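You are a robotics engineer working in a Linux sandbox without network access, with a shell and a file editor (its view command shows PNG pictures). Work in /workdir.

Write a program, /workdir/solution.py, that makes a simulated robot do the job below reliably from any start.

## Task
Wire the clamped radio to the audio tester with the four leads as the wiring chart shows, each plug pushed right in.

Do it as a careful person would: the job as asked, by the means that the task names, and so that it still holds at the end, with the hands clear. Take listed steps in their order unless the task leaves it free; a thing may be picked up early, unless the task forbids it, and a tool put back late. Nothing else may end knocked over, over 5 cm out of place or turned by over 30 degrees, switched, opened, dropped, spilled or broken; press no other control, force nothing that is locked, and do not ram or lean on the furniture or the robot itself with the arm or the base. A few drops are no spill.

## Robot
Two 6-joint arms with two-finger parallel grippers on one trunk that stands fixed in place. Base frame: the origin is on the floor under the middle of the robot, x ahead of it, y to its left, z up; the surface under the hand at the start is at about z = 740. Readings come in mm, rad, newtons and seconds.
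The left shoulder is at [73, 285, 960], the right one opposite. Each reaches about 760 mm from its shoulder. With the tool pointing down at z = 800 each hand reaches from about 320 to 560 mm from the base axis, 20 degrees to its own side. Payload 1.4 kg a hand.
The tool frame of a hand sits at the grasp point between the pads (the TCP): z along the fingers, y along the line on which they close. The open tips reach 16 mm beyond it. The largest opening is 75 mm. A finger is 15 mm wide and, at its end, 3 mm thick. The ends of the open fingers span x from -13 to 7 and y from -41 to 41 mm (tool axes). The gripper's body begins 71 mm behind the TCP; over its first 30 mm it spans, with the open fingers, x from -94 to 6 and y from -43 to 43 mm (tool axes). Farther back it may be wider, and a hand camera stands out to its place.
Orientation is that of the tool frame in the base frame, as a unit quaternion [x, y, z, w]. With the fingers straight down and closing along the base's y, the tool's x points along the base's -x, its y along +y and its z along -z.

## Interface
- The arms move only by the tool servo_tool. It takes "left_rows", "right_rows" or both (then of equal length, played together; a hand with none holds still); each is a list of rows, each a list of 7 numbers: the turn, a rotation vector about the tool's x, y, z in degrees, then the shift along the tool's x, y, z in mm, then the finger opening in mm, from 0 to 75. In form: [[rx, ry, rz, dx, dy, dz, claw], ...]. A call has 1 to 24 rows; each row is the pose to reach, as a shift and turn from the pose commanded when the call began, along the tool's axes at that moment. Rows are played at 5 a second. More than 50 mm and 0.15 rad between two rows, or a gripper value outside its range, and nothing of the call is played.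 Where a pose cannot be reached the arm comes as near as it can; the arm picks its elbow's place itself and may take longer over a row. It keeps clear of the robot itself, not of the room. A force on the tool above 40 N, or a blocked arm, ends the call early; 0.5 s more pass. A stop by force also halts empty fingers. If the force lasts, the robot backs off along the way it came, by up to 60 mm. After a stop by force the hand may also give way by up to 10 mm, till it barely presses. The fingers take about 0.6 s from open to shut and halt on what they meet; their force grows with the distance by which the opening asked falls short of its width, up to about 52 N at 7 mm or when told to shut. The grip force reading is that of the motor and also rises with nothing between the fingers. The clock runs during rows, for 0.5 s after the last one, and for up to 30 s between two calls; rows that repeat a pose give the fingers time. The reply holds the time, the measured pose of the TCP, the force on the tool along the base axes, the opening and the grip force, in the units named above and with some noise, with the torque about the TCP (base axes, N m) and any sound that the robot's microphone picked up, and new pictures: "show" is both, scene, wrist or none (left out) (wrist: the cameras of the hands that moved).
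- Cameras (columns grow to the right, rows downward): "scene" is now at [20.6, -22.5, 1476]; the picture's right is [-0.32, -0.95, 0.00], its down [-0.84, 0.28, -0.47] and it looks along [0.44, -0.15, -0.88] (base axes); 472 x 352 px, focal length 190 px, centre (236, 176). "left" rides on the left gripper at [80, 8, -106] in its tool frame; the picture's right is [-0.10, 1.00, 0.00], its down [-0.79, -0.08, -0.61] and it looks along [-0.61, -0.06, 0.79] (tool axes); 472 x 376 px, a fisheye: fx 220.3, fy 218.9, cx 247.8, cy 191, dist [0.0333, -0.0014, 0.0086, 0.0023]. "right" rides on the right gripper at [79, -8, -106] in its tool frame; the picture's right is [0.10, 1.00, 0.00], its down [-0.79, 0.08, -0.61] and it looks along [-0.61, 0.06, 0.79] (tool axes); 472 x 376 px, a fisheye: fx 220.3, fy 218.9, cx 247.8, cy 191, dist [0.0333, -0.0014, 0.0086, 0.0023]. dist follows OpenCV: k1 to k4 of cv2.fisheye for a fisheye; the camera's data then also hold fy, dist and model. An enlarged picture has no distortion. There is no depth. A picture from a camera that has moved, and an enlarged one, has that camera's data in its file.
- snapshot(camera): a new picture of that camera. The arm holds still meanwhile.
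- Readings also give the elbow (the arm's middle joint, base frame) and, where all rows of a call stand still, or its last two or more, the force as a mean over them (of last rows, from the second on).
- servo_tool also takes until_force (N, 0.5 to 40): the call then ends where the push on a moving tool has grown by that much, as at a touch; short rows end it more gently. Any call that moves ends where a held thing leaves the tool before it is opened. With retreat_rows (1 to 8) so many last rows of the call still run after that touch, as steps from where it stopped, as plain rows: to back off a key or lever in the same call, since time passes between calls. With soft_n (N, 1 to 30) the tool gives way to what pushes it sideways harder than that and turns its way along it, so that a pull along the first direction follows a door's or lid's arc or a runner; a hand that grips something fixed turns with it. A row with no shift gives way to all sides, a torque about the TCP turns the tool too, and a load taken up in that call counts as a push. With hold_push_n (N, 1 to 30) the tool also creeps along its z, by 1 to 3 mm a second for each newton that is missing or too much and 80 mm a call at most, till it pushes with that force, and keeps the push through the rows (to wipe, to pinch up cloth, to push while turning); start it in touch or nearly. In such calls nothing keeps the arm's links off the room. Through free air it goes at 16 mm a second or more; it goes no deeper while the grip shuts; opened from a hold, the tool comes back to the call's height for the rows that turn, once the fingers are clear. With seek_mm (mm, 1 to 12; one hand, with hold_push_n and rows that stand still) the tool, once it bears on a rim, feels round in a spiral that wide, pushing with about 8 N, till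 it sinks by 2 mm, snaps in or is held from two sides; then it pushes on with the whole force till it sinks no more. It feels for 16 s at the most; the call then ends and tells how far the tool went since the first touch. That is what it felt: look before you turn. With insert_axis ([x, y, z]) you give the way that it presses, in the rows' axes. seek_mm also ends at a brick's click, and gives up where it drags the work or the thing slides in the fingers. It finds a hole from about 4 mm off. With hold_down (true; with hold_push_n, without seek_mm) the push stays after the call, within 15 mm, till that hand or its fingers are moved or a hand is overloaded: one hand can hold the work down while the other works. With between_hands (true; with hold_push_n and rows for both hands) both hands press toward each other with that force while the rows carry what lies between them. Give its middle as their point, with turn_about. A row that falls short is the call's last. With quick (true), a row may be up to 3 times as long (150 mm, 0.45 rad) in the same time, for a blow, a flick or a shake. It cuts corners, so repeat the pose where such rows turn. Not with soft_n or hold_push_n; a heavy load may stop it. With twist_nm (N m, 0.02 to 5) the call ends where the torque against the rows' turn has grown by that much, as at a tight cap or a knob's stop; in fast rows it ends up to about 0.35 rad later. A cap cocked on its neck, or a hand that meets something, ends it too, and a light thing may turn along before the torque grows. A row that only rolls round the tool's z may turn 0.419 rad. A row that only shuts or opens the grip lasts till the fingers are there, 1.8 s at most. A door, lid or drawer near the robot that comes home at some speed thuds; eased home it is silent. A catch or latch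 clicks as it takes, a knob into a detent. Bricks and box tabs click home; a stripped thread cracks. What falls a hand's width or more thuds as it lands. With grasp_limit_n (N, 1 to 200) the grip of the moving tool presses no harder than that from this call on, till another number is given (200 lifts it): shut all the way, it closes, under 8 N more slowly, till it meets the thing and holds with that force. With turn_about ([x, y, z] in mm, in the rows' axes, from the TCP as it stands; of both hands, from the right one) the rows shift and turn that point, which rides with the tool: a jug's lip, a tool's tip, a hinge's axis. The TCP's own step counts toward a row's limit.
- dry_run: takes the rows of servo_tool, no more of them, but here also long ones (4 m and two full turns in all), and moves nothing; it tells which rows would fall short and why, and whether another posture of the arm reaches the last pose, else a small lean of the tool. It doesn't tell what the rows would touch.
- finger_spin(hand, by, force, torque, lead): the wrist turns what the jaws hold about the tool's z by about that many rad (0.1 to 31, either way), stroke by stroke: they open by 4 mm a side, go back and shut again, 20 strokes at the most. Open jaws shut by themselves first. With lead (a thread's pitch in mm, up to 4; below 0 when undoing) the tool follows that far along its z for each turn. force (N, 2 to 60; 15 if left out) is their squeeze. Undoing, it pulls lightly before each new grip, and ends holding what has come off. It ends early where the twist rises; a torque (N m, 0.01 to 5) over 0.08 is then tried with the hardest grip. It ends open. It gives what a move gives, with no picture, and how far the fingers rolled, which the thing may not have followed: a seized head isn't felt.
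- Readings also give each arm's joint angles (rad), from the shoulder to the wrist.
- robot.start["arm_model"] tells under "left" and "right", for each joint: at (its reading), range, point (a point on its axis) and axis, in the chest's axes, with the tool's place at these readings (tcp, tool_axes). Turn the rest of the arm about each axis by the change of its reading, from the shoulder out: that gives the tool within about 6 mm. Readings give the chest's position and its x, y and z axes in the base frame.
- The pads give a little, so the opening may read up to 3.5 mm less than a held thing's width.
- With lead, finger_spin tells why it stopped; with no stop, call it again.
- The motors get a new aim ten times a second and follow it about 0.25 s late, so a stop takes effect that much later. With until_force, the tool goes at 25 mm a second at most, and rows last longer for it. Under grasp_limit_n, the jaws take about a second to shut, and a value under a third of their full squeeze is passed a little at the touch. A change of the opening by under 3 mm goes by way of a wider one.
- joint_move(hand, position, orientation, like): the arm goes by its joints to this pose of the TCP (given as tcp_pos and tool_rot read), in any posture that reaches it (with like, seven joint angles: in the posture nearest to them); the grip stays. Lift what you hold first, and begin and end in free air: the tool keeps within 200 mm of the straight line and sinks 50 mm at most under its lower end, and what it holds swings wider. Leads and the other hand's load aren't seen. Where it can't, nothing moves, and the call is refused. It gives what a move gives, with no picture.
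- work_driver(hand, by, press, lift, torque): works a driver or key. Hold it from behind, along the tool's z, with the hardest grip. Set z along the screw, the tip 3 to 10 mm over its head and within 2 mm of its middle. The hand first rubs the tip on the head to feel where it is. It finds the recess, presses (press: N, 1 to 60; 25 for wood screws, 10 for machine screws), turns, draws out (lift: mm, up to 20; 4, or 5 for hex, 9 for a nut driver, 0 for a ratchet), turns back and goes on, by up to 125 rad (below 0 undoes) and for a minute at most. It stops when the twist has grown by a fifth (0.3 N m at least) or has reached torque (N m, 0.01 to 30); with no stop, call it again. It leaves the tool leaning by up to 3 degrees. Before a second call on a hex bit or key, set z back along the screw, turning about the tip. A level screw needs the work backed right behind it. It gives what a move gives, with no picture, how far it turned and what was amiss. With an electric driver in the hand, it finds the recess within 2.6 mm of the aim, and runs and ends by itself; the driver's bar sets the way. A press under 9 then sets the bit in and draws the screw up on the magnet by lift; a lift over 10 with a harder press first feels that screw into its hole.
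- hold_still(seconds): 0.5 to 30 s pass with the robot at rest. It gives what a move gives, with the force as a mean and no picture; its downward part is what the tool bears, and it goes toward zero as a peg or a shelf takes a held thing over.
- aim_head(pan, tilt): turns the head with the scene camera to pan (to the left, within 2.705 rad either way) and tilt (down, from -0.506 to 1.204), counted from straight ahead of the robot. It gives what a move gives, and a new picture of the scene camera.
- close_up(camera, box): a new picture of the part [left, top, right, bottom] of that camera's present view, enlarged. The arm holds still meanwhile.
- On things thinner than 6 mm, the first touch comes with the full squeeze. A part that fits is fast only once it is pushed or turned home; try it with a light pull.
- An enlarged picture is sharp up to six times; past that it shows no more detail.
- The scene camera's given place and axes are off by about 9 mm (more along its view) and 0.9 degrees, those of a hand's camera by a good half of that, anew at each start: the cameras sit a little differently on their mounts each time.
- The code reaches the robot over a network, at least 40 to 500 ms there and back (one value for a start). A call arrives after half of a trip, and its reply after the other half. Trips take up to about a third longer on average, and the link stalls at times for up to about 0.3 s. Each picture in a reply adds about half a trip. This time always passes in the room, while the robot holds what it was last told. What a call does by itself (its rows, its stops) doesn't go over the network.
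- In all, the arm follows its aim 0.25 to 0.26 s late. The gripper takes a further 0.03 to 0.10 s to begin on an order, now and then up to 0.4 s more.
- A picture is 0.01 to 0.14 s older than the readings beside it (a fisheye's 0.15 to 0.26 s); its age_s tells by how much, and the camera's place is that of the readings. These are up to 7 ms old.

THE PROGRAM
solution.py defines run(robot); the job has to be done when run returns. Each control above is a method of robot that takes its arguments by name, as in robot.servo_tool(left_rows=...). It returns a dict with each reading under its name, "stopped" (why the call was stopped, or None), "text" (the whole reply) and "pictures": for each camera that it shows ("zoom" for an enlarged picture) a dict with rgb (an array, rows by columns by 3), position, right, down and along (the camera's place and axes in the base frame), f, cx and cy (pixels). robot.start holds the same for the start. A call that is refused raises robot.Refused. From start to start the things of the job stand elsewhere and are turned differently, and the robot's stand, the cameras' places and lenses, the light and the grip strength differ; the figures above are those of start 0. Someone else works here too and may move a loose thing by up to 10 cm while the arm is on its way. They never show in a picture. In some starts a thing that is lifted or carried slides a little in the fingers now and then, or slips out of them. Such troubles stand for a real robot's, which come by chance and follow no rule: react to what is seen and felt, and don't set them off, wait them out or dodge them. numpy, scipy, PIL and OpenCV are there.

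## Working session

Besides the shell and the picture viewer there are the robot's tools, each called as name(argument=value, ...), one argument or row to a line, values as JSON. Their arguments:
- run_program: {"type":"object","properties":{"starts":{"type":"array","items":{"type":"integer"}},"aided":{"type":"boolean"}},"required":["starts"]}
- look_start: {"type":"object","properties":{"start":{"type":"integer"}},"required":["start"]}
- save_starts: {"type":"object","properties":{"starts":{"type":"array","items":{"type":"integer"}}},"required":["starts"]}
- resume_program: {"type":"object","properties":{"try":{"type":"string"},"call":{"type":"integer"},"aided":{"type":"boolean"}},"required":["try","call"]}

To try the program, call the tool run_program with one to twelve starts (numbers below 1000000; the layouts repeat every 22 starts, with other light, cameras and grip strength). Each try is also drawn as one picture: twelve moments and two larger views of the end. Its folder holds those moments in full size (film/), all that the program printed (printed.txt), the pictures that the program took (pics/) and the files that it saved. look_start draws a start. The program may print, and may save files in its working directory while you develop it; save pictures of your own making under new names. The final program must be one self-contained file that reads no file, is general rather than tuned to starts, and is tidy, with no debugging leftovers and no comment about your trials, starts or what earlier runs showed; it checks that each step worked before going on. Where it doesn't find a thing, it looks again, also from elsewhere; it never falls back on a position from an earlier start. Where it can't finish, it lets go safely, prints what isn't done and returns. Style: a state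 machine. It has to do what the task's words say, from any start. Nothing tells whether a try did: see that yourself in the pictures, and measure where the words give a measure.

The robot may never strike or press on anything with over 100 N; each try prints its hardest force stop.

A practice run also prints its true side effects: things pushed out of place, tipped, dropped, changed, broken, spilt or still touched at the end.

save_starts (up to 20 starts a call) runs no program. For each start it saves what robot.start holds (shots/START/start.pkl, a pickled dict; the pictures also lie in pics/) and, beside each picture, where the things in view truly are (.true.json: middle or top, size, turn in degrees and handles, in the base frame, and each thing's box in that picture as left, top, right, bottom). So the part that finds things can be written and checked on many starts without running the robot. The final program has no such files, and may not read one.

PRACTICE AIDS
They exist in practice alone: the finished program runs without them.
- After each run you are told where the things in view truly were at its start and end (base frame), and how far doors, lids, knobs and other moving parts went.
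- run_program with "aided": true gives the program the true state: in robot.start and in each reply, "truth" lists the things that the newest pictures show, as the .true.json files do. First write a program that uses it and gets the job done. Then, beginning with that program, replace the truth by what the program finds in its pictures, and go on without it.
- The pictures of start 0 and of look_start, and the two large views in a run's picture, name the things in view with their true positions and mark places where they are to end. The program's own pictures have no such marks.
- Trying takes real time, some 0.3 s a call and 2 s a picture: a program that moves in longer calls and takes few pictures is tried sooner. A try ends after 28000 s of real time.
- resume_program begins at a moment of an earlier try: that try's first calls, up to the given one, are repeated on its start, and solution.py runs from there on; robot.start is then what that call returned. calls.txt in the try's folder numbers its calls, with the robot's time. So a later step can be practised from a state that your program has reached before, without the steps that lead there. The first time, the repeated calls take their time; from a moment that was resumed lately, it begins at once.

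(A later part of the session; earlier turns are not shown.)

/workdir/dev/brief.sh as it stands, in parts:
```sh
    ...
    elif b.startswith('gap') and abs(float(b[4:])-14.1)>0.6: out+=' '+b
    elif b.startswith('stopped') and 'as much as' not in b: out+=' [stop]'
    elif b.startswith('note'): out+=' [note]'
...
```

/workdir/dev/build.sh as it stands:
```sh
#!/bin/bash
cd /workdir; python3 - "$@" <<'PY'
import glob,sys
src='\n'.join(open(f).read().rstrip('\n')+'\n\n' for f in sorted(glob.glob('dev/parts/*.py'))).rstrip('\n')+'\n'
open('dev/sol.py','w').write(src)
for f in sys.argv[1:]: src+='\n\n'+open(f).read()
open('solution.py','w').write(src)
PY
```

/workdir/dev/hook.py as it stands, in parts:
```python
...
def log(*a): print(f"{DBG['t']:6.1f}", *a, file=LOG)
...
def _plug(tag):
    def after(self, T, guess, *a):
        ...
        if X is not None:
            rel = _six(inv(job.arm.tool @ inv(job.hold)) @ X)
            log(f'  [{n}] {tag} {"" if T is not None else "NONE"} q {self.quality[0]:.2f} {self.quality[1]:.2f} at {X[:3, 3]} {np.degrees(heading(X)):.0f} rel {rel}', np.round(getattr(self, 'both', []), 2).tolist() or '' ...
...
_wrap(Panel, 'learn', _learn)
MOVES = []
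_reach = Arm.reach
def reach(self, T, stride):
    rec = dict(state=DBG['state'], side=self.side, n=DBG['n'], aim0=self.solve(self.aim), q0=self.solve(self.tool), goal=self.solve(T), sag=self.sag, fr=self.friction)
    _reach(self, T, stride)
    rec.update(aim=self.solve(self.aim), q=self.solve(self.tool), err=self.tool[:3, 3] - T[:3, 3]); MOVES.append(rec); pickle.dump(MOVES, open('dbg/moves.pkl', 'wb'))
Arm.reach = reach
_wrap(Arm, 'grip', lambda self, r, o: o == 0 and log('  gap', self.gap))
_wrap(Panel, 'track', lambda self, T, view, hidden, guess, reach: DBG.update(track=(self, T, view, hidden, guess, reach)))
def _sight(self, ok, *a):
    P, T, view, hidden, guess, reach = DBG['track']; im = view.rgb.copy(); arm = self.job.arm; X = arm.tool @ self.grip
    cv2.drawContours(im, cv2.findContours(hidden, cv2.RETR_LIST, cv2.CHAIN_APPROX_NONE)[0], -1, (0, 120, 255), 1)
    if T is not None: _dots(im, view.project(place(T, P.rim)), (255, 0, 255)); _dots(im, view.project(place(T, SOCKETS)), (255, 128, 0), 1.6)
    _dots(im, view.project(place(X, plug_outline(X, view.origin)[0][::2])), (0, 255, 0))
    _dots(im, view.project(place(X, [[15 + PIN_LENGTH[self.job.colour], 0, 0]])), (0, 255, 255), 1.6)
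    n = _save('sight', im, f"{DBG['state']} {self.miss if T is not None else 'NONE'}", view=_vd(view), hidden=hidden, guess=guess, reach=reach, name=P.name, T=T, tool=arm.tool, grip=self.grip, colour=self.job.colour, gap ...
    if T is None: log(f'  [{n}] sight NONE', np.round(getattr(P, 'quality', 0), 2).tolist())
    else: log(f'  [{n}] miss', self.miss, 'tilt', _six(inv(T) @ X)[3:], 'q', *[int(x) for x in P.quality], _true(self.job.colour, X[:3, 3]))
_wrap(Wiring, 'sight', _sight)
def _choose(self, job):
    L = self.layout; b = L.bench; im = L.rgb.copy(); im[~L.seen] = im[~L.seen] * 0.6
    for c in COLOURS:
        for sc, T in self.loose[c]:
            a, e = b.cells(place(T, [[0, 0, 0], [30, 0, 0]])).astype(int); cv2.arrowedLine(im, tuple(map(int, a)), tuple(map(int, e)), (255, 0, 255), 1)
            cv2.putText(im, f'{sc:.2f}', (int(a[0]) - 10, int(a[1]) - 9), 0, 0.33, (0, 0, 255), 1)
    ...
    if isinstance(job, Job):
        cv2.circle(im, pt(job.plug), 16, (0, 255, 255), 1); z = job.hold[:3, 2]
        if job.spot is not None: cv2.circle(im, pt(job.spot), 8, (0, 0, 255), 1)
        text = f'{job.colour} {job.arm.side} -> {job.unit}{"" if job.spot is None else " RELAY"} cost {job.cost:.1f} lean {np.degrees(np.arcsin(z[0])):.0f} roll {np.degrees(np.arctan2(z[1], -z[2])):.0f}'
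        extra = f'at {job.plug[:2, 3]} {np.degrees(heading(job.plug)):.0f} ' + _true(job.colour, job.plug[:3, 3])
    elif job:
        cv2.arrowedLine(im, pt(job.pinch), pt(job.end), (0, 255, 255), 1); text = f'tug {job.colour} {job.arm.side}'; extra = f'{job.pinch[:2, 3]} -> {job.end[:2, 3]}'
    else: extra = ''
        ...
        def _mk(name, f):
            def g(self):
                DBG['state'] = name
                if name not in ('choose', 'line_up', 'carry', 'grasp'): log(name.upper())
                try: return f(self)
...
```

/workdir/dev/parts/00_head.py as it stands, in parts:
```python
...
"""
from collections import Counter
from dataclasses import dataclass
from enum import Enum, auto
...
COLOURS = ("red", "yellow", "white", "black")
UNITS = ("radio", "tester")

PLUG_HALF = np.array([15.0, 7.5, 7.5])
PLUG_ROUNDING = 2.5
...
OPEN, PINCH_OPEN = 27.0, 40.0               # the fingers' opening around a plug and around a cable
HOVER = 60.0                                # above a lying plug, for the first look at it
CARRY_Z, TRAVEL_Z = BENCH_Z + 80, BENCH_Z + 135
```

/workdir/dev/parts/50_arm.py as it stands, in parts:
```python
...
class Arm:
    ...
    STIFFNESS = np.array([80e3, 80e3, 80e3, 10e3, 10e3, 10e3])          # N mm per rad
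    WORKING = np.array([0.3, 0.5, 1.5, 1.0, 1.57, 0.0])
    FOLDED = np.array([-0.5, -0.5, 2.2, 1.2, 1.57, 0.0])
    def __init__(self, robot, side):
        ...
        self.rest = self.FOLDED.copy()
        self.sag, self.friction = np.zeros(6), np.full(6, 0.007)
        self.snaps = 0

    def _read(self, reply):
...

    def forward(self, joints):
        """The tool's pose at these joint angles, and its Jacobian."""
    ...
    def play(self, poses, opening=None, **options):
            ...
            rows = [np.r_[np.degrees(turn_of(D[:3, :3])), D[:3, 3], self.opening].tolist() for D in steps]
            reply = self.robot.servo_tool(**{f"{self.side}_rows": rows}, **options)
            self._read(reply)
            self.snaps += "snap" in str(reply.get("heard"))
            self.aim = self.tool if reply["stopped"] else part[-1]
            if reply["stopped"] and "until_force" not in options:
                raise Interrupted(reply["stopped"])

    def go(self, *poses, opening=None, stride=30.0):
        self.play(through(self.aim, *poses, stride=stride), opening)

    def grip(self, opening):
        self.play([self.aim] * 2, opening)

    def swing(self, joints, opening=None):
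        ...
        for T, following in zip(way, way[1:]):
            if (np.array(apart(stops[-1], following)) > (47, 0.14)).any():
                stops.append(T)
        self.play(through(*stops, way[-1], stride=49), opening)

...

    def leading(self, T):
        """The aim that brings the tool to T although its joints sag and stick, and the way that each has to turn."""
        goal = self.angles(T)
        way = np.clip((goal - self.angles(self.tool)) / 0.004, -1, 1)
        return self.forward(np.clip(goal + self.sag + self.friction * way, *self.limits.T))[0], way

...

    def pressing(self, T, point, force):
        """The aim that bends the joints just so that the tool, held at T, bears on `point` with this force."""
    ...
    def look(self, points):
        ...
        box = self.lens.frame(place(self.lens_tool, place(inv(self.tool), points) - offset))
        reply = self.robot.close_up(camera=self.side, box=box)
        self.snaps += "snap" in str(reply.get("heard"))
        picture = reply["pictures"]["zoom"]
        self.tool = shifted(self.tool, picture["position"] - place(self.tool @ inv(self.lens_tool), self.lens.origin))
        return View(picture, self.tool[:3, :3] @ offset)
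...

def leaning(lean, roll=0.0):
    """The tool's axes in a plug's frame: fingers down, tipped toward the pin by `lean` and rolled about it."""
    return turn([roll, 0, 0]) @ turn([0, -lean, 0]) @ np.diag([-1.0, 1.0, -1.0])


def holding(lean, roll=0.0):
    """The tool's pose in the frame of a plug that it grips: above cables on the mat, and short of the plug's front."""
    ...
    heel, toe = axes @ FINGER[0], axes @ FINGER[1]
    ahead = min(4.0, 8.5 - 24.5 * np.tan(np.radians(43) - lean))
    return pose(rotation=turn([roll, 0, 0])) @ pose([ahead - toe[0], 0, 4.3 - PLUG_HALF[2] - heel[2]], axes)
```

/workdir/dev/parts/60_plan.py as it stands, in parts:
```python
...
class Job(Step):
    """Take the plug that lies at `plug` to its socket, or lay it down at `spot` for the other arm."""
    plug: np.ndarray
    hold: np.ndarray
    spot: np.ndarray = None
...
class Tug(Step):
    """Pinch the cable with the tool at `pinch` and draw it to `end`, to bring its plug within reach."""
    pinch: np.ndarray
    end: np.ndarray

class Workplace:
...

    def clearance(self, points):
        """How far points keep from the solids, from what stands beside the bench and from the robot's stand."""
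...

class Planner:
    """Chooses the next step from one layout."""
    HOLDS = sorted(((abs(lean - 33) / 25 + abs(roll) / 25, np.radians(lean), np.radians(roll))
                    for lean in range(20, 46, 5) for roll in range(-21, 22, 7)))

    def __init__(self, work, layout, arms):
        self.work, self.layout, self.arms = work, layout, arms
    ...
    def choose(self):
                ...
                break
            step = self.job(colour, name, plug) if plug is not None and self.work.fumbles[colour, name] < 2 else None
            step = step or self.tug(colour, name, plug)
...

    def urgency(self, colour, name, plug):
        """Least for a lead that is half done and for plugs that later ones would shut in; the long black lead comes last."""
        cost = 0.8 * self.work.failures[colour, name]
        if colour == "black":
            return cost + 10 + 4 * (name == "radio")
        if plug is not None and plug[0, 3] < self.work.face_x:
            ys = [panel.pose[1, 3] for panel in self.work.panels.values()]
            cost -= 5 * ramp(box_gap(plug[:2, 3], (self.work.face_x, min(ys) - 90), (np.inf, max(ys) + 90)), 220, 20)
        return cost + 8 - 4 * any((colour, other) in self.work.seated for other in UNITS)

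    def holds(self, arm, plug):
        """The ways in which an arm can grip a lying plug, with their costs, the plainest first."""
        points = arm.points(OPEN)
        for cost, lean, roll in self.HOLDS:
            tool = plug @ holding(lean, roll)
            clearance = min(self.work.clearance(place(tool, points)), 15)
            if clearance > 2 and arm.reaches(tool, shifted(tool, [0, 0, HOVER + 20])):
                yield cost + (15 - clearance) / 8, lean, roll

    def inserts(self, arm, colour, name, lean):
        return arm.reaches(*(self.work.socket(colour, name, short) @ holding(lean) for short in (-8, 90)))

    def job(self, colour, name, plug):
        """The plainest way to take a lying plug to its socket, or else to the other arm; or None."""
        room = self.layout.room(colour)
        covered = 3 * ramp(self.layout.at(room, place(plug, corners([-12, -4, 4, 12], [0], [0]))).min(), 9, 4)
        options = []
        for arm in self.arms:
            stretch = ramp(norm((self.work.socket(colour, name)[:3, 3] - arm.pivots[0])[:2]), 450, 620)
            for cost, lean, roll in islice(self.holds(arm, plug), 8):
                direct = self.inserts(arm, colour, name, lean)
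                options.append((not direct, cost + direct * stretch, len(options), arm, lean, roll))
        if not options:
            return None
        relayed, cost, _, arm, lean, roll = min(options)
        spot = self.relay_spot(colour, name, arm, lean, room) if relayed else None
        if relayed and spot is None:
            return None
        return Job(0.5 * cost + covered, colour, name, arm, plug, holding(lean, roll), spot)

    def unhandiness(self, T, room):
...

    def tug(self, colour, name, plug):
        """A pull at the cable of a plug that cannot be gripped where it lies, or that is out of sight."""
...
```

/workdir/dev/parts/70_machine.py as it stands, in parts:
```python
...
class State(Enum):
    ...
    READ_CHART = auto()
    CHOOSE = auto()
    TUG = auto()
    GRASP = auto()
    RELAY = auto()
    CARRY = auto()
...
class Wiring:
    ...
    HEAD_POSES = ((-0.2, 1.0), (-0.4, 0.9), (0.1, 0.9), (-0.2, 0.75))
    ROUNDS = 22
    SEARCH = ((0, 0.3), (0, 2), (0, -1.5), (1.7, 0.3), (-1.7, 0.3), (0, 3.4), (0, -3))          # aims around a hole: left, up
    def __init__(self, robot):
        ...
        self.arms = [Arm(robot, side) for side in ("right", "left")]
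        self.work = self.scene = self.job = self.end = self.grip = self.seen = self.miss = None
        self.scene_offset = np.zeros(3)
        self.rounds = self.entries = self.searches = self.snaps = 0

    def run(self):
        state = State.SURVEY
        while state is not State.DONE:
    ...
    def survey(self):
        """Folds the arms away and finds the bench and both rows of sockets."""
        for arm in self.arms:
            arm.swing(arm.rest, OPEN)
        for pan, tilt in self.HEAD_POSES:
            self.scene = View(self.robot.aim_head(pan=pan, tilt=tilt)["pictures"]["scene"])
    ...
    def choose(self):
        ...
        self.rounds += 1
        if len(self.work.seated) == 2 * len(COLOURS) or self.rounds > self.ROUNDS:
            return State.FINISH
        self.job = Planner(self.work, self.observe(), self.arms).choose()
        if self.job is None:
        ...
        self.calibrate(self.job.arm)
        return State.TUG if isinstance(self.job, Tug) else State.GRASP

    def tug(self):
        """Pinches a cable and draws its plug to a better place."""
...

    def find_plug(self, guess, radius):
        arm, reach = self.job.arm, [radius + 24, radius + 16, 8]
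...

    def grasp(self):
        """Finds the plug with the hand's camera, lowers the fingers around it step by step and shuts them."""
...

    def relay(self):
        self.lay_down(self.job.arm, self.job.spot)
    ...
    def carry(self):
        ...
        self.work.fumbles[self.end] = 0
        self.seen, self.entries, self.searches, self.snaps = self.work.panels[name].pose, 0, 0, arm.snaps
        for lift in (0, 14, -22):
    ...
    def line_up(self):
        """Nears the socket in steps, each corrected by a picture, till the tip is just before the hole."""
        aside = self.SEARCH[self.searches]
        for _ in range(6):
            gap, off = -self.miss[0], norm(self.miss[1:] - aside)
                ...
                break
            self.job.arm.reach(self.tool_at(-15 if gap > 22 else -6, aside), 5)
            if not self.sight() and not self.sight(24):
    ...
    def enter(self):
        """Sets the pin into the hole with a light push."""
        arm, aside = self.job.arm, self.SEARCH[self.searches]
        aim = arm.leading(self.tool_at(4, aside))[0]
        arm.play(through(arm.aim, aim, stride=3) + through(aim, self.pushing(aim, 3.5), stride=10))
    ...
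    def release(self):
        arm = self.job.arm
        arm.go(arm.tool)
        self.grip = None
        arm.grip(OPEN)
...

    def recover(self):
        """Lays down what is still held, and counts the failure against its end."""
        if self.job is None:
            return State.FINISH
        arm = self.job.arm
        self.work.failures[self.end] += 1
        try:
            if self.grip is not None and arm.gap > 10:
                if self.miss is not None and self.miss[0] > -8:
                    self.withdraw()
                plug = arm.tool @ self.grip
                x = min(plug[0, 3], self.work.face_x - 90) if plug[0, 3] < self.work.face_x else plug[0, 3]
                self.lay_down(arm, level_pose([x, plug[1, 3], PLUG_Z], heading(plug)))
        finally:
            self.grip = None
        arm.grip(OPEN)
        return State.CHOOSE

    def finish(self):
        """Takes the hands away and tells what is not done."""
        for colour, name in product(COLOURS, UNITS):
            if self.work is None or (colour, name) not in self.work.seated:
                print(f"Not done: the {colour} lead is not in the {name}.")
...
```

```bash
cd /workdir && cp -r dev/parts dev/parts_018 && python3 - <<'E'
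import re
p='dev/parts/50_arm.py'; s=open(p).read()
s=s.replace('''    WORKING = np''','''    FRICTION = np.array([3.5, 10, 5, 6.5, 4.5, 5]) / 1000               # by so much a joint trails its aim
    WORKING = np''')
s=s.replace('''        self.sag, self.friction = np.zeros(6), np.full(6, 0.007)
        self.snaps = 0
''','''        self.lag, self.unsure = np.zeros(6), True
        self.heard = Counter()
''')
s=s.replace('''    def forward(self, joints):''','''    def _call(self, control, **arguments):
        reply = control(**arguments)
        self.heard.update(re.findall(r"\\w+", str(reply.get("heard"))))
        return reply

    def forward(self, joints):''')
s=s.replace('''            reply = self.robot.servo_tool(**{f"{self.side}_rows": rows}, **options)
            self._read(reply)
            self.snaps += "snap" in str(reply.get("heard"))
            self.aim = self.tool if reply["stopped"] else part[-1]
            if reply["stopped"] and "until_force" not in options:
                raise Interrupted(reply["stopped"])

    def go(self, *poses, opening=None, stride=30.0):
        self.play(through(self.aim, *poses, stride=stride), opening)

    def grip(self, opening):
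        self.play([self.aim] * 2, opening)
''','''            reply = self._call(self.robot.servo_tool, **{f"{self.side}_rows": rows}, **options)
            self._read(reply)
            self.aim = self.tool if reply["stopped"] else part[-1]
            self.unsure |= bool(reply["stopped"])
            if reply["stopped"] and "until_force" not in options:
                raise Interrupted(reply["stopped"])

    def turns(self, A, B):
        """How far the joints turn to take the tool from A to B, both near where it is."""
        weights = np.array([1, 1, 1, 200, 200, 200])
        way = np.r_[B[:3, 3] - A[:3, 3], turn_of(B[:3, :3] @ A[:3, :3].T)]
        return np.linalg.lstsq(self.forward(self.joints)[1] * weights[:, None], way * weights, rcond=0.01)[0]

    def turned(self, T, turns):
        """T carried along with the tool when the joints turn so far."""
        return self.forward(self.joints + turns)[0] @ inv(self.forward(self.joints)[0]) @ T

    def glide(self, poses, opening=None, **options):
        """Plays poses that end in free air. Where the tool comes to rest tells anew where the robot truly aims."""
        way = [self.aim] + poses
        self.play(poses, opening, **options)
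        for A, B in list(zip(way, way[1:]))[-4:]:
            self.lag = np.clip(self.lag + self.turns(A, B), -self.FRICTION, self.FRICTION)
        surprise = self.lag - self.turns(self.tool, self.aim)
        if not self.unsure and apart(way[0], way[-1])[0] < 55:
            surprise = 0.5 * np.clip(surprise, -0.012, 0.012)
        self.aim, self.unsure = self.turned(self.aim, surprise), False

    def go(self, *poses, opening=None, stride=30.0, **options):
        self.glide(through(self.aim, *poses, stride=stride), opening, **options)

    def grip(self, opening, **options):
        self.play([self.aim] * 2, opening, **options)
''')
s=s.replace('''> (47, 0.14)).any():''','''> (40, 0.12)).any():''').replace("self.play(through(*stops, way[-1], stride=49), opening)","self.glide(through(*stops, way[-1], stride=49), opening)")
a=s.index('    def leading(self, T):'); b=s.index('    def pressing(')
s=s[:a]+'''    def leading(self, T):
        """The aim that brings the tool to T although its joints stick."""
        return self.turned(T, self.FRICTION * np.clip(self.turns(self.tool, T) / 0.004, -1, 1))

'''+s[b:]
s=s.replace('''        reply = self.robot.close_up(camera=self.side, box=box)
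        self.snaps += "snap" in str(reply.get("heard"))
        picture = reply["pictures"]["zoom"]
''','''        picture = self._call(self.robot.close_up, camera=self.side, box=box)["pictures"]["zoom"]
''')
s=s.replace('''    ahead = min(4.0, 8.5 - 24.5 * np.tan(np.radians(43) - lean))''','''    ahead = min(4.0, 8.5 - 24.5 * np.tan(np.radians(43) - lean)) if lean > LEAST_LEAN else 4.0''')
open(p,'w').write(s)
p='dev/parts/00_head.py'; s=open(p).read()
s=s.replace('from collections import Counter','import re\nfrom collections import Counter')
s=s.replace('HOVER = 60.0 ','LEAST_LEAN = 0.3                            # of the hand, for it to clear the panel while pushing a plug in\nHOVER = 60.0 ')
open(p,'w').write(s)
E
python3 - <<'E'
import pickle,numpy as np
s=pickle.load(open('/workdir/shots/3/start.pkl','rb'))
print(np.round(s['arm_model']['right']['range'],2).tolist())
E
sed -n 1,12p dev/t_track.py
```

```text
[[-2.58, 3.02], [-1.54, 2.06], [0.0, 0.0], [0.03, 3.05], [-1.54, 1.54], [0.03, 3.11], [-2.06, 2.06]]
import sys; sys.path.insert(0,'/workdir/dev')
from draw import *
import pickle,glob,os,time
def mkview(d):
    v=View.__new__(View); v.__dict__.update(d); v.image=cv2.GaussianBlur(v.rgb.astype(np.float32),(0,0),0.7); return v
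def panels(run):
    P={}
    for f in sorted(glob.glob(f'{run}/dbg/*_learn.pkl')):
        d=pickle.load(open(f,'rb')); p=Panel(d['name'],d['pose'])
        if p.learn(mkview(d['view']),d['hidden']) is not None: P[d['name']]=p
    return P
if __name__=='__main__':
```

```bash
cd /workdir && python3 - <<'E'
p='dev/parts/50_arm.py'; s=open(p).read()
a=s.index('def holding(')
s=s[:a]+'''@dataclass(frozen=True)
class Hold:
    """A way to grip a plug; with `backward` the hand is turned round, which serves only for moving the plug."""
    lean: float
    roll: float = 0.0
    backward: bool = False

    @property
    def cost(self):
        return (abs(self.lean - 0.58) + abs(self.roll)) / 0.44 + self.backward

    @property
    def pushes(self):
        return self.lean > LEAST_LEAN and not self.backward

    @property
    def upright(self):
        return replace(self, roll=0.0)

    @property
    def pose(self):
        """The tool's pose in the plug's frame: above cables on the mat, and short of the plug's front."""
        axes = leaning(self.lean)
        heel, toe = axes @ FINGER[0], axes @ FINGER[1]
        ahead = min(4.0, 8.5 - 24.5 * np.tan(0.75 - self.lean)) if self.pushes else 4.0
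        return (pose(rotation=turn([self.roll, 0, 0]) @ turn([0, 0, np.pi * self.backward]))
                @ pose([ahead - toe[0], 0, 4.3 - PLUG_HALF[2] - heel[2]], axes))
'''
s=s.replace('''def leaning(lean, roll=0.0):
    """The tool's axes in a plug's frame: fingers down, tipped toward the pin by `lean` and rolled about it."""
    return turn([roll, 0, 0]) @ turn([0, -lean, 0])''','''def leaning(lean):
    """The tool's axes in a plug's frame: fingers down, and tipped toward the pin by `lean`."""
    return turn([0, -lean, 0])''')
open(p,'w').write(s)
p='dev/parts/00_head.py'; s=open(p).read()
s=s.replace('import dataclass','import dataclass, replace')
open(p,'w').write(s)

p='dev/parts/60_plan.py'; s=open(p).read()
s=s.replace('''    """Take the plug that lies at `plug` to its socket, or lay it down at `spot` for the other arm."""
    plug: np.ndarray
    hold: np.ndarray''','''    """Take the plug that lies at `plug` to its socket, or else lay it down at the handier `spot`."""
    plug: np.ndarray
    hold: Hold''')
a=s.index('    def clearance(self, points):'); b=s.index('class Planner')
s=s[:a]+'''    def gaps(self, points):
        """How far points keep from the solids, from what stands beside the bench and from the robot's stand."""
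        gaps = [box_gap(place(inv(T), points), low, high) for T, low, high in self.solids()]
        return np.min([*gaps, points[:, 1] - self.bench.right + 30, self.bench.left + 40 - points[:, 1],
                       box_gap(points, (-500, -500, 0), (170, 500, 895))], 0)

    def clearance(self, arm, tool, opening=OPEN):
        """How far the hand keeps from all these, even if it is tilted by some degrees more than it reads."""
        points = arm.points(opening)
        return (self.gaps(place(tool, points)) - 0.08 * norm(points, axis=1)).min()

    def anchor(self, colour):
        """Where the cable leaves the lead's seated plug, or None."""
        return next((self.socket(*end, 25)[:3, 3] for end in self.seated if end[0] == colour), None)


'''+s[b:]
a=s.index('    HOLDS = sorted('); b=s.index('    def __init__(self, work, layout, arms)')
s=s[:a]+'''    HOLDS = sorted((Hold(*np.radians([lean, roll]), backward) for roll in range(-21, 22, 7) for lean, backward in
                    [*product((0, 10), (False, True)), *product(range(20, 46, 5), [False])]), key=lambda hold: hold.cost)

'''+s[b:]
s=s.replace("step = self.job(colour, name, plug) if","step = self.job(colour, name, plug, self.arms) if")
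a=s.index('    def urgency('); b=s.index('    def tug(self')
s=s[:a]+'''    def urgency(self, colour, name, plug):
        """Least for plugs that later ones would shut in and for a lead that is half done; the long black one comes last."""
        cost = 0.8 * self.work.failures[colour, name]
        if colour == "black":
            return cost + 20 + 6 * (name == "radio")
        if plug is not None and plug[0, 3] < self.work.face_x:
            ys = [panel.pose[1, 3] for panel in self.work.panels.values()]
            away = box_gap(plug[:2, 3], (self.work.face_x, min(ys) - 80), (np.inf, max(ys) + 80))
            cost -= 4 * ramp(away, 220, 60) + 8 * ramp(away, 100, 40)
        return cost + 16 - 4 * (self.work.anchor(colour) is not None)

    def holds(self, arm, plug, among):
        """Those of the holds with which an arm can grip a lying plug, with their costs."""
        for hold in among:
            tool = plug @ hold.pose
            clearance = min(self.work.clearance(arm, tool), 12)
            if clearance > 0 and arm.reaches(tool, shifted(tool, [0, 0, HOVER + 20])):
                yield hold.cost + (12 - clearance) / 6, hold

    def pushing_holds(self, arm, colour, name):
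        """The holds with which an arm can push a plug into its socket."""
        able = {hold for hold in self.HOLDS if hold.pushes and not hold.roll and arm.reaches(
            *(self.work.socket(colour, name, short) @ hold.pose for short in (-8, 90)))}
        return [hold for hold in self.HOLDS if hold.upright in able]

    def job(self, colour, name, plug, arms):
        """The plainest way to take a lying plug to its socket, or else to a handier place; or None."""
        room = self.layout.room(colour)
        covered = 1.5 * ramp(self.layout.at(room, place(plug, corners([-12, -4, 4, 12], [0], [0]))).min(), 9, 4)
        pushing = {arm: self.pushing_holds(arm, colour, name) for arm in self.arms}
        options = []
        for arm in arms:
            stretch = ramp(norm((self.work.socket(colour, name)[:3, 3] - arm.pivots[0])[:2]), 450, 620)
            options += [(cost + stretch, True, arm, hold) for cost, hold in islice(self.holds(arm, plug, pushing[arm]), 8)]
        if min((option[0] for option in options), default=np.inf) > 3:
            options += [(cost + 2.5, False, arm, hold) for arm in arms for cost, hold in islice(self.holds(arm, plug, self.HOLDS), 10)]
        tried = set()
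        for cost, direct, arm, hold in sorted(options, key=lambda option: option[0]):
            if (direct, arm, hold.upright) not in tried:
                tried.add((direct, arm, hold.upright))
                spot = None if direct else self.relay_spot(colour, name, plug, arm, hold.upright, pushing)
                if direct or spot is not None:
                    return Job(0.5 * cost + covered, colour, name, arm, plug, hold, spot)
        return None

    def unhandiness(self, T, room):
        """How badly a plug would lie at T for picking it up."""
        return (2 * ramp(self.layout.at(room, place(T, corners([-20, 0, 20], [0], [0]))).min(), 40, 8)
                + 3 * ramp(self.work.gaps(T[None, :3, 3])[0], 75, 20) + 3 * ramp(T[0, 3], 520, 700)
                + 3 * ramp(self.work.bench.inside(T[:3, 3]), 85, 10) + 3 * ramp(abs(heading(T)), 1.6, 2.3))

    def relay_spot(self, colour, name, plug, giver, hold, pushing):
        """A free place on the mat where an arm can lay a plug down for one of the pushing holds, or None."""
        bench, room, socket = self.work.bench, self.layout.room(None), self.work.socket(colour, name)[:3, 3]
        anchor = self.work.anchor(colour)
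        places = [T for T in map(pose, corners(np.arange(bench.front + 60, self.work.face_x - 50, 20),
                                               np.arange(bench.right + 60, bench.left - 60, 20), [PLUG_Z]))
                  if norm(T[:3, 3] - plug[:3, 3]) > 40 and giver.solve(T @ hold.pose @ pose()) is not None or True]
        return None

'''+s[b:]
open(p,'w').write(s)
E
```

```text
(no output)
```

```bash
cd /workdir && python3 - <<'E'
p='dev/parts/60_plan.py'; s=open(p).read()
a=s.index('    def relay_spot(')
s=s[:a]+'''    def relay_spot(self, colour, name, plug, giver, hold, pushing):
        """A free place on the mat where an arm can lay a plug down for one of the pushing holds, or None."""
        bench, room, socket = self.work.bench, self.layout.room(None), self.work.socket(colour, name)[:3, 3]
        takers, anchor = [arm for arm in self.arms if pushing[arm]], self.work.anchor(colour)
        points = corners(np.arange(bench.front + 55, self.work.face_x - 50, 22), np.arange(bench.right + 60, bench.left - 60, 25), [PLUG_Z])
        if anchor is not None:
            points = points[norm(points - anchor, axis=1) < max(norm(plug[:3, 3] - anchor), norm(socket - anchor) + 20)]
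        spots = [level_pose(point, yaw) for point in points for yaw in (0, 0.6, -0.6, 1.3, -1.3)
                 if norm((point - giver.pivots[0])[:2]) < 600 and any(norm((point - arm.pivots[0])[:2]) < 590 for arm in takers)]
        costs = [self.unhandiness(T, room) + 0.3 * abs(heading(T)) + norm(T[:3, 3] - socket) / 800 for T in spots]
        best, least = None, np.inf
        for k in np.argsort(costs)[:300]:
            tool = spots[k] @ hold.pose
            if costs[k] < least and self.work.clearance(giver, tool) > 8 and giver.reaches(tool):
                for arm in takers:
                    beyond = shifted(spots[k], 15 * unit((tool[:3, 3] - arm.pivots[0]) * [1, 1, 0]))
                    for cost, _ in islice(self.holds(arm, beyond, pushing[arm][:12]), 1):
                        best, least = (spots[k], costs[k] + cost) if costs[k] + cost < least else (best, least)
        return best

    def tug(self, colour, name, plug):
        """A pull at the cable of a plug that cannot be gripped where it lies, or that is out of sight."""
        anchor = self.work.anchor(colour)
        if plug is None:
            known = [anchor] if anchor is not None else [T[:3, 3] for _, T in self.loose[colour]]
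            points, along = self.layout.strand(colour, known[0] if known else self.work.socket(colour, "radio", 150)[:3, 3])
            if not len(points):
                return None
            end = points[along.argmax()]
        else:
            end = place(plug, [-10, 0, 0])
        points, along = self.layout.strand(colour, end)
        if not len(points):
            return None
        room = self.layout.room(colour)
        costs = np.abs(along - 75) / 150 + 2 * ramp(self.layout.at(room, points), 32, 10) + 9 * (along < 40) + 9 * (along > 330)
        if anchor is not None:
            costs += 9 * (norm(points - anchor, axis=1) < 85)
        tried = []
        for k in np.argsort(costs):
            if costs[k] > 8 or any(norm(points[k] - point) < 15 for point in tried):
                continue
            tried.append(points[k])
            tether = np.inf if anchor is None else max(norm(points[k] - anchor), 0.8 * (along.max() - along[k]))
            for arm, lean, turned in product(self.arms, (0.0, 0.25), (0, np.pi)):
                pinch = cable_pose(points, points[k]) @ pose([0, 0, 8.5], turn([0, 0, turned]) @ leaning(lean))
                if self.work.clearance(arm, pinch, PINCH_OPEN) > 6 and arm.reaches(pinch, shifted(pinch, [0, 0, 90])):
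                    pull = self.pull(arm, pinch, end, room, pinch[:3, 3] if anchor is None else anchor, tether)
                    if pull is not None:
                        return Tug(2.0, colour, name, arm, pinch, pull)
        return None

    def pull(self, arm, pinch, end, room, anchor, tether):
        """The shift of the pinched cable after which its trailing end lies best, within `tether` of the anchor."""
        options = []
        for angle, length in product(np.radians(np.arange(0, 360, 20)), (70, 110, 150, 200)):
            pull, hand, tail = length * np.array([np.cos(angle), np.sin(angle), 0]), pinch[:3, 3] * [1, 1, 0], end * [1, 1, 0]
            slack = norm(tail - hand)
            for _ in range(10):
                hand = hand + pull / 10
                tail = hand + unit(tail - hand) * min(slack, norm(tail - hand))
            rest = level_pose(tail + [0, 0, PLUG_Z], np.arctan2(*(tail - hand)[1::-1]))
            if norm(tail[:2] - end[:2]) > 40 and self.work.bench.inside(hand) > 30 and norm((hand - anchor)[:2]) < tether:
                options.append((self.unhandiness(rest, room) + length / 300, tuple(pull)))
        for _, pull in sorted(options)[:20]:
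            stops = [shifted(pinch, np.array(pull) * share) for share in (0.5, 1)]
            if arm.reaches(*stops) and all(self.work.clearance(arm, T, PINCH_OPEN) > 6 for T in stops):
                return np.array(pull)
        return None


def cable_pose(points, near):
    """A level pose on the cable that these points cover, next to `near` and with x along the cable."""
    points = points[norm(points - points[norm(points - near, axis=1).argmin()], axis=1) < 14]
    way = np.linalg.svd(points - points.mean(0), full_matrices=False)[2][0]
    return level_pose([*points.mean(0)[:2], PLUG_Z], np.arctan2(way[1], way[0]))
'''
s=s.replace('''"""Pinch the cable with the tool at `pinch` and draw it to `end`, to bring its plug within reach."""
    pinch: np.ndarray
    end: np.ndarray''','''"""Pinch the cable with the tool at `pinch` and shift it by `pull`, to bring its plug within reach."""
    pinch: np.ndarray
    pull: np.ndarray''')
open(p,'w').write(s)

p='dev/parts/70_machine.py'; s=open(p).read()
s=s.replace("ROUNDS = 22","ROUNDS = 40")
s=s.replace("self.work = self.scene = self.job =","self.work = self.scene = self.planner = self.job =")
s=s.replace("self.job = Planner(self.work, self.observe(), self.arms).choose()","self.planner = Planner(self.work, self.observe(), self.arms)\n        self.job = self.planner.choose()")
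s=s.replace('''        for arm in self.arms:
            self.park(arm)
        self.rounds += 1''','''        self.end = None
        for arm in self.arms:
            self.park(arm)
        self.rounds += 1''')
a=s.index('    def tug(self):'); b=s.index('    def find_plug(')
s=s[:a]+'''    def find_cable(self, pinch):
        """The pinching pose, moved onto the cable as the hand's camera sees it."""
        points = place(pinch, [0, 0, 14]) + corners(np.arange(-40, 41.0), np.arange(-40, 41.0), [0])
        view = self.job.arm.look(points)
        fill = colour_maps(view.image, mat_colour(view.rgb))[self.job.colour] * (view.cover(*self.job.arm.fingers(), margin=6) == 0)
        points = points[pick(fill.astype(np.float32), view.project(points)) > 0.5]
        if len(points) < 60:
            raise Interrupted("the cable is not seen")
        cable = cable_pose(points, pinch[:3, 3])
        spin = wrap(2 * (heading(cable) - heading(pinch))) / 2
        return pose([*cable[:2, 3], pinch[2, 3]], turn([0, 0, spin]) @ pinch[:3, :3])

    def tug(self):
        """Pinches a cable gently and draws its plug to a better place."""
        arm = self.job.arm
        self.arrive(arm, shifted(self.job.pinch, [0, 0, HOVER]), PINCH_OPEN)
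        pinch = self.find_cable(self.job.pinch)
        arm.go(shifted(pinch, [0, 0, 20]), opening=OPEN)
        arm.play(straight(arm.aim, shifted(pinch, [0, 0, -24]), 4), until_force=4)
        arm.play([shifted(arm.aim, [0, 0, -4])] * 2, 10)
        arm.grip(PINCHED)
        if not PINCHED + 0.2 < arm.gap < 9:
            raise Interrupted("no cable is between the fingers")
        raised = shifted(arm.tool, [0, 0, 14])
        arm.go(raised, shifted(raised, self.job.pull), shifted(raised, self.job.pull - [0, 0, 8]), stride=15)
        arm.go(arm.aim, shifted(arm.aim, [0, 0, 15]), opening=OPEN, stride=5)
        self.work.fumbles[self.end] = 0
        return State.CHOOSE

'''+s[b:]
a=s.index('    def grasp(self):'); b=s.index('    def relay(self):')
s=s[:a]+'''    def approach(self):
        """Finds the plug with the hand's camera, and plans anew if it does not lie as the head saw it."""
        job = self.job
        self.arrive(job.arm, shifted(job.plug @ job.hold.pose, [0, 0, HOVER]), OPEN)
        self.plug = self.find_plug(job.plug, 44)
        if self.plug is None:
            self.work.phantoms.append((job.colour, job.plug[:3, 3]))
            return State.CHOOSE
        self.work.fumbles[self.end] += 1
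        lying = level_pose([*self.plug[:2, 3], PLUG_Z], heading(self.plug))
        if (np.array(apart(lying, job.plug)) > (25, 0.25)).any():
            self.job = self.planner.job(*self.end, lying, [job.arm])
        return State.CHOOSE if self.job is None else State.GRASP

    def grasp(self):
        """Lowers the fingers around the plug, each step corrected by a picture, and shuts them."""
        arm, hold, plug = self.job.arm, self.job.hold.pose, self.plug
        for step in range(7):
            off = place(inv(plug), arm.tool[:3, 3]) - hold[:3, 3] + [0.5, 0, 1]
            if (np.abs(off) < np.array([3, 4.5, 3]) + (step > 3) * 2).all():
                break
            height = 0 if (np.abs(off) < [9, 5, 30]).all() else 19
            yaw = heading(plug if off[2] > 10 else arm.tool @ inv(hold))
            arm.go(arm.leading(shifted(level_pose(plug[:3, 3], yaw) @ hold, [0, 0, height])), stride=12)
            found = self.find_plug(plug, 12)
            plug = plug if found is None else found
        else:
            raise Interrupted("the fingers do not get down to the plug")
        held = inv(arm.tool) @ plug
        along, across = unit(held[:3, 0] * [1, 0, 1]), [0, np.sign(held[1, 1]), 0]
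        arm.grip(0, grasp_limit_n=10)
        arm.go(shifted(arm.aim, [0, 0, 10]), stride=4, grasp_limit_n=200)
        if abs(arm.gap - 14.1) > 1.2:
            raise Interrupted("the fingers did not shut on the plug alone")
        self.grip = pose(held[:3, 3] * [1, 0, 1], np.column_stack([along, across, np.cross(along, across)]))
        self.lift(arm, plug)
        return State.CARRY if self.job.spot is None else State.RELAY

    def lift(self, arm, plug):
        """Draws the plug back from under cables that its pin would hook, and raises it clear of the units."""
        back = shifted(arm.aim, -(8 + PIN_LENGTH[self.job.colour]) * plug[:3, 0])
        if self.work.clearance(arm, back) < 2 or not arm.reaches(back, shifted(back, [0, 0, 70])):
            back = arm.aim
        away = min(0.0, self.work.face_x - 75 - (back @ self.grip)[0, 3]) * (plug[0, 3] < self.work.face_x)
        arm.go(back, shifted(back, [0.3 * away, 0, 25]), shifted(back, [away, 0, CARRY_Z - PLUG_Z - 10]), stride=20)

'''+s[b:]
s=s.replace("    TUG = auto()\n","    TUG = auto()\n    APPROACH = auto()\n")
s=s.replace("else State.GRASP\n\n    def find_cable","else State.APPROACH\n\n    def find_cable")
s=s.replace("self.job = self.end =","self.job = self.end = self.plug =")
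s=s.replace("self.job.arm.reach(self.tool_at(-15 if gap > 22 else -6, aside), 5)","arm.go(arm.leading(self.tool_at(-15 if gap > 22 else -6, aside)), stride=5)")
s=s.replace('''        aside = self.SEARCH[self.searches]
        for _ in range(6):''','''        arm, aside = self.job.arm, self.SEARCH[self.searches]
        for _ in range(6):''')
s=s.replace("arm.leading(self.tool_at(4, aside))[0]","arm.leading(self.tool_at(4, aside))")
s=s.replace("arm.snaps",'arm.heard["snap"]')
s=s.replace('''        arm.go(arm.tool)
        self.grip = None''','''        arm.play(straight(arm.aim, arm.tool))
        self.grip = None''')
a=s.index('    def recover(self):'); b=s.index('    def finish(self):')
s=s[:a]+'''    def recover(self):
        """Lays down what is still held, and counts the failure against its end."""
        if self.work is None or not self.work.sockets:
            self.rounds += 8
            return State.SURVEY
        if self.end is None:
            return State.CHOOSE
        arm = self.job.arm
        self.work.failures[self.end] += 1
        try:
            if self.grip is not None and arm.gap > 10:
                if self.miss is not None and self.miss[0] > -8:
                    self.withdraw()
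                plug = arm.tool @ self.grip
                x = min(plug[0, 3], self.work.face_x - 90) if plug[0, 3] < self.work.face_x else plug[0, 3]
                self.lay_down(arm, level_pose([x, plug[1, 3], PLUG_Z], heading(plug)))
        finally:
            self.grip = None
        arm.grip(OPEN, grasp_limit_n=200)
        return State.CHOOSE

'''+s[b:]
open(p,'w').write(s)
p='dev/parts/00_head.py'; s=open(p).read()
s=s.replace("LEAST_LEAN","PINCHED = 2.0                               # the opening that holds a cable gently\nLEAST_LEAN")
open(p,'w').write(s)

p='dev/hook.py'; s=open(p).read()
s=s.replace("inv(job.hold))","inv(job.hold.pose))").replace("z = job.hold[:3, 2]","h = job.hold")
s=s.replace("lean {np.degrees(np.arcsin(z[0])):.0f} roll {np.degrees(np.arctan2(z[1], -z[2])):.0f}'","lean {np.degrees(h.lean):.0f} roll {np.degrees(h.roll):.0f}{\" back\" * h.backward}' + ('' if job.spot is None else f' spot {job.spot[:2, 3]} {np.degrees(heading(job.spot)):.0f}')")
s=s.replace("pt(job.end)","pt(shifted(job.pinch, job.pull))").replace("-> {job.end[:2, 3]}","by {job.pull[:2]}")
a=s.index('MOVES = []'); b=s.index("_wrap(Arm, 'grip'")
s=s[:a]+'''MOVES = []
_glide = Arm.glide
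def glide(self, poses, *a, **k):
    rec = dict(state=DBG['state'], side=self.side, n=DBG['n'], t=DBG['t'], q0=self.joints, unsure=self.unsure, dist=apart(self.aim, poses[-1])[0])
    _glide(self, poses, *a, **k)
    rec.update(q=self.joints, lag=self.turns(self.tool, poses[-1]), model=self.lag, err=self.tool[:3, 3] - poses[-1][:3, 3]); MOVES.append(rec); pickle.dump(MOVES, open('dbg/moves.pkl', 'wb'))
Arm.glide = glide
_look = Arm.look
def look(self, points):
    DBG['view'] = _look(self, points); return DBG['view']
Arm.look = look
_find_cable = Wiring.find_cable
def find_cable(self, pinch):
    r = None
    try:
        r = _find_cable(self, pinch); return r
    finally:
        v = DBG['view']; im = v.rgb.copy(); _dots(im, v.project(place(pinch, [[0, 0, 14]])), (255, 0, 0), 2)
        if r is not None: _dots(im, v.project(place(r, [[x, 0, 14] for x in (-8, 0, 8)])), (255, 0, 255), 2)
        n = _save('cable', im, view=_vd(v), pinch=pinch, tool=self.job.arm.tool); log(f'  [{n}] cable', None if r is None else _six(inv(pinch) @ r))
Wiring.find_cable = find_cable
_wrap(Wiring, 'lift', lambda self, r, arm, plug: log('  gap', arm.gap))
_wrap(Planner, 'job', lambda self, r, c, n, p, arms: len(arms) == 1 and log('  replanned', r and (np.degrees([r.hold.lean, r.hold.roll]), r.spot is not None)))
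'''+s[b:]
s=s.replace("lambda self, r, o: o == 0 and log('  gap', self.gap))","lambda self, r, o, **k: o < 5 and log('  shut', self.gap, DBG['reply'][self.side + '_grasp_force']))")
s=s.replace("('choose', 'line_up', 'carry', 'grasp')","('choose', 'line_up', 'carry', 'grasp', 'approach')")
open(p,'w').write(s)
p='dev/brief.sh'; s=open(p).read()
s=s.replace("    elif b.startswith('stopped')","    elif b.startswith('shut') and abs(float(b.split()[1])-14.7)>1: out+=' '+b\n    elif b.startswith('replanned'): out+=' '+b+' '\n    elif b.startswith('stopped')")
open(p,'w').write(s)
E
cat > dev/t_plan2.py <<'E'
import sys; sys.path.insert(0,'/workdir/dev')
from t_track import *
class FakeRobot:
    def __init__(s,n): s.start=pickle.load(open(f'/workdir/shots/{n%22}/start.pkl','rb'))
def load_plan(f):
    d=pickle.load(open(f,'rb')); n=int(f.split('start')[1].split('/')[0]); R=FakeRobot(n)
    arms=[Arm(R,s) for s in ('right','left')]; b=Bench(*d['layout']['bench'])
    L=Layout.__new__(Layout); L.bench=b; L.rgb=d['layout']['rgb']; L.seen=d['layout']['seen']
    maps=colour_maps(L.rgb,np.array(MAT_RGB)); L.maps={c:(maps[c]*L.seen).astype(np.float32) for c in COLOURS}; L.bare=np.clip(maps["mat"]+maps["red"]+maps["yellow"],0,1).astype(np.float32)
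    W=Workplace(b,{k:Panel(k,T) for k,T in d['panels'].items()}); W.sockets=d['sockets']; W.seated=d['seated']
    return Planner(W,L,arms)
def tell(j):
    if j is None: return 'None'
    s=f'{type(j).__name__} {j.cost:.1f} {j.colour} {j.unit} {j.arm.side} '
    if isinstance(j,Tug): return s+f'{j.pinch[:2,3].round()} by {j.pull[:2].round()}'
    s+=f'at {j.plug[:2,3].round()} {np.degrees(heading(j.plug)):.0f} lean {np.degrees(j.hold.lean):.0f} roll {np.degrees(j.hold.roll):.0f}'+' back'*j.hold.backward
    return s+('' if j.spot is None else f' spot {j.spot[:2,3].round()} {np.degrees(heading(j.spot)):.0f}')
if __name__=='__main__':
    run=glob.glob('/workdir/runs/'+sys.argv[1]+'*')[0]
    for n in sys.argv[2:]:
        P=load_plan(f'{run}/dbg/{int(n):03d}_layout.pkl'); t=time.time(); j=P.choose()
        print(n,tell(j),'face %.0f'%P.work.face_x,'%.1fs'%(time.time()-t))
E
bash dev/build.sh dev/hook.py; python3 dev/t_plan2.py 018_start25 5 27 68 69 96 102 116; python3 dev/t_plan2.py 018_start34 5 9 23 51 98 120;  python3 dev/t_plan2.py 018_start23 4 93 97 110;  python3 dev/t_plan2.py 018_start29 4 16 95
```

```text
5 Job 6.1 red tester right at [ 418. -328.] -90 lean 30 roll 21 face 443 0.7s
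27 Tug 6.0 yellow radio right [ 396. -332.] by [-141.  -51.] face 443 0.8s
68 Tug 2.0 yellow radio right [ 330. -215.] by [-12. -69.] face 443 0.6s
69 Job 10.7 yellow radio right at [ 337. -109.] 48 lean 35 roll 0 face 443 0.3s
96 Job 23.1 black tester left at [646. 195.] -24 lean 45 roll -7 spot [378. 197.] 34 face 443 1.4s
102 Job 20.6 black tester right at [359. 186.] -42 lean 30 roll 21 face 443 0.3s
116 Job 27.5 black radio left at [526. 197.] 30 lean 20 roll -21 face 443 0.2s
5 Job 5.0 yellow radio right at [472. -80.] 90 lean 25 roll -21 face 500 0.1s
9 Job 8.0 white radio right at [ 436. -209.] 102 lean 20 roll -14 face 500 1.1s
23 Tug 2.0 yellow radio right [ 413. -299.] by [-54. -45.] face 500 0.5s
51 Job 7.5 white radio right at [ 437. -203.] 96 lean 25 roll -7 face 500 0.1s
98 Job 14.0 red tester right at [ 430. -527.] -66 lean 35 roll 0 face 500 0.2s
120 Job 21.7 black tester right at [563.  57.] 24 lean 35 roll -7 face 500 0.3s
4 Job 4.9 white tester right at [ 402. -205.] -90 lean 20 roll 7 face 446 0.5s
93 Job 22.3 black tester left at [422. 218.] -30 lean 35 roll 0 spot [ 287. -239.] -74 face 446 1.0s
97 Job 21.6 black tester right at [363. 189.] -42 lean 30 roll 21 face 446 0.4s
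110 Job 21.4 black tester right at [365. 191.] -42 lean 30 roll 21 face 446 0.4s
4 Job 6.2 yellow radio right at [457. -40.] 90 lean 25 roll -14 face 500 0.1s
16 Job 1.0 yellow radio right at [457. -40.] 90 lean 25 roll -14 face 500 0.1s
95 Job 20.1 black tester right at [566.  67.] 18 lean 40 roll 0 face 500 0.2s
```

```bash
cd /workdir && ls runs/018_start25 runs/018_start25/film; python3 - <<'E'
import sys; sys.path.insert(0,'/workdir/dev')
from t_plan2 import *
P=load_plan('/workdir/runs/018_start25/dbg/116_layout.pkl'); j=P.choose(); W=P.work
print(W.bench.left,W.bench.right,{k:p.pose[:3,3].round() for k,p in W.panels.items()})
tool=j.plug@j.hold.pose; pts=j.arm.points(OPEN); g=W.gaps(place(tool,pts))-0.08*norm(pts,axis=1); k=g.argmin(); print(g[k],pts[k],place(tool,pts[k]))
for T,lo,hi in W.solids(): print(box_gap(place(inv(T),place(tool,pts)),lo,hi).min().round(1),end=' ')
print(place(tool,pts)[:,1].max(), j.arm.solve(tool).round(2))
d=pickle.load(open('/workdir/runs/018_start25/dbg/121_bench.pkl','rb')); print(six(d['tool']),six(tool))
E
```

```text
runs/018_start25:
calls.txt
dbg
film
film.png
log.txt
pics
printed.txt
solution.py

runs/018_start25/film:
00_0s.png
01_27s.png
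02_51s.png
03_77s.png
04_101s.png
05_135s.png
06_172s.png
07_216s.png
08_269s.png
09_359s.png
10_464s.png
11_545s.png
327.74826395280496 -488.25173604719504 {'radio': array([443.,  51., 786.]), 'tester': array([ 447., -205.,  786.])}
6.056043034568949 [ 62.91 -13.88 -89.61] [431.87 159.43 824.28]
14.9 248.9 395.5 20.9 311.6 98.5 269.7 140.1 353.5 89.2 312.7946371356943 [0.14 0.72 1.84 0.08 1.52 0.74]
[543.16 186.78 780.45 -37.13 148.51 -23.96] [514.36 196.08 760.78 -44.76 147.59 -20.56]
```

```bash
cd /workdir && python3 - <<'E'
p='dev/parts/70_machine.py'; s=open(p).read()
s=s.replace("> (25, 0.25)).any():","> (15, 0.25)).any():")
s=s.replace("    CHOOSE = auto()\n","    CHOOSE = auto()\n    INSPECT = auto()\n")
s=s.replace('''        if len(self.work.seated) == 2 * len(COLOURS) or self.rounds > self.ROUNDS:
            return State.FINISH
''','''        if self.rounds > self.ROUNDS:
            return State.FINISH
        if len(self.work.seated) == len(ENDS) or any(arm.heard["pop"] for arm in self.arms):
            return State.INSPECT
''')
s=s.replace('''    def find_cable(self, pinch):''','''    def presence(self, colour, name):
        """How well the head sees a plug of this colour in its socket, from 0 to 1."""
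        T = self.work.socket(colour, name)
        view = self.scene_zoom(cuboid(T, (-110, -70, -10), (40, 70, 10)))
        fill = colour_maps(view.image, mat_colour(view.rgb), 0.7)[colour].astype(np.float32)
        body = corners(np.arange(-12, 13, 4), [-4, 0, 4], [4])
        shifts = corners(np.arange(-12, 13, 2), np.arange(-12, 13, 2), [0])
        return pick(fill, view.project(place(T, body + shifts[:, None]))).mean(1).max()

    def inspect(self):
        """At the end, and when a plug was heard coming out: looks which plugs are still in their sockets."""
        for arm in self.arms:
            arm.heard["pop"] = 0
        self.work.seated = {end for end in self.work.seated if self.presence(*end) > 0.5}
        return State.FINISH if len(self.work.seated) == len(ENDS) else State.CHOOSE

    def find_cable(self, pinch):''')
s=s.replace("for colour, name in product(COLOURS, UNITS):","for colour, name in ENDS:")
s=s.replace('''        for arm in self.arms:
            arm.swing(arm.rest, OPEN)
''','''        self.scene_offset = np.zeros(3)
        for arm in self.arms:
            arm.opening = OPEN
            self.park(arm)
''')
open(p,'w').write(s)
p='dev/parts/00_head.py'; s=open(p).read()
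s=s.replace('UNITS = ("radio", "tester")\n','UNITS = ("radio", "tester")\nENDS = tuple(product(COLOURS, UNITS))\n')
open(p,'w').write(s)
p='dev/hook.py'; s=open(p).read()
s=s.replace("_wrap(Wiring, 'lift'","_wrap(Wiring, 'presence', lambda self, r, c, n: log('  presence', c, n, round(float(r), 2), 'elsewhere', [round(float(_presence(self, k, n, c)), 2) for k in COLOURS if k != c] if n == 'none' else ''))\n_wrap(Wiring, 'lift'")
s=s.replace(", 'elsewhere', [round(float(_presence(self, k, n, c)), 2) for k in COLOURS if k != c] if n == 'none' else '')",")")
open(p,'w').write(s)
p='dev/brief.sh'; s=open(p).read()
s=s.replace("    elif b.startswith('stopped')","    elif b.startswith('presence'): out+=' '+b.split()[1][0]+b.split()[3]\n    elif b.startswith('stopped')",1)
open(p,'w').write(s)
E
bash dev/build.sh dev/hook.py; python3 -m pyflakes solution.py 2>/dev/null | head
```

```text
(no output)
```

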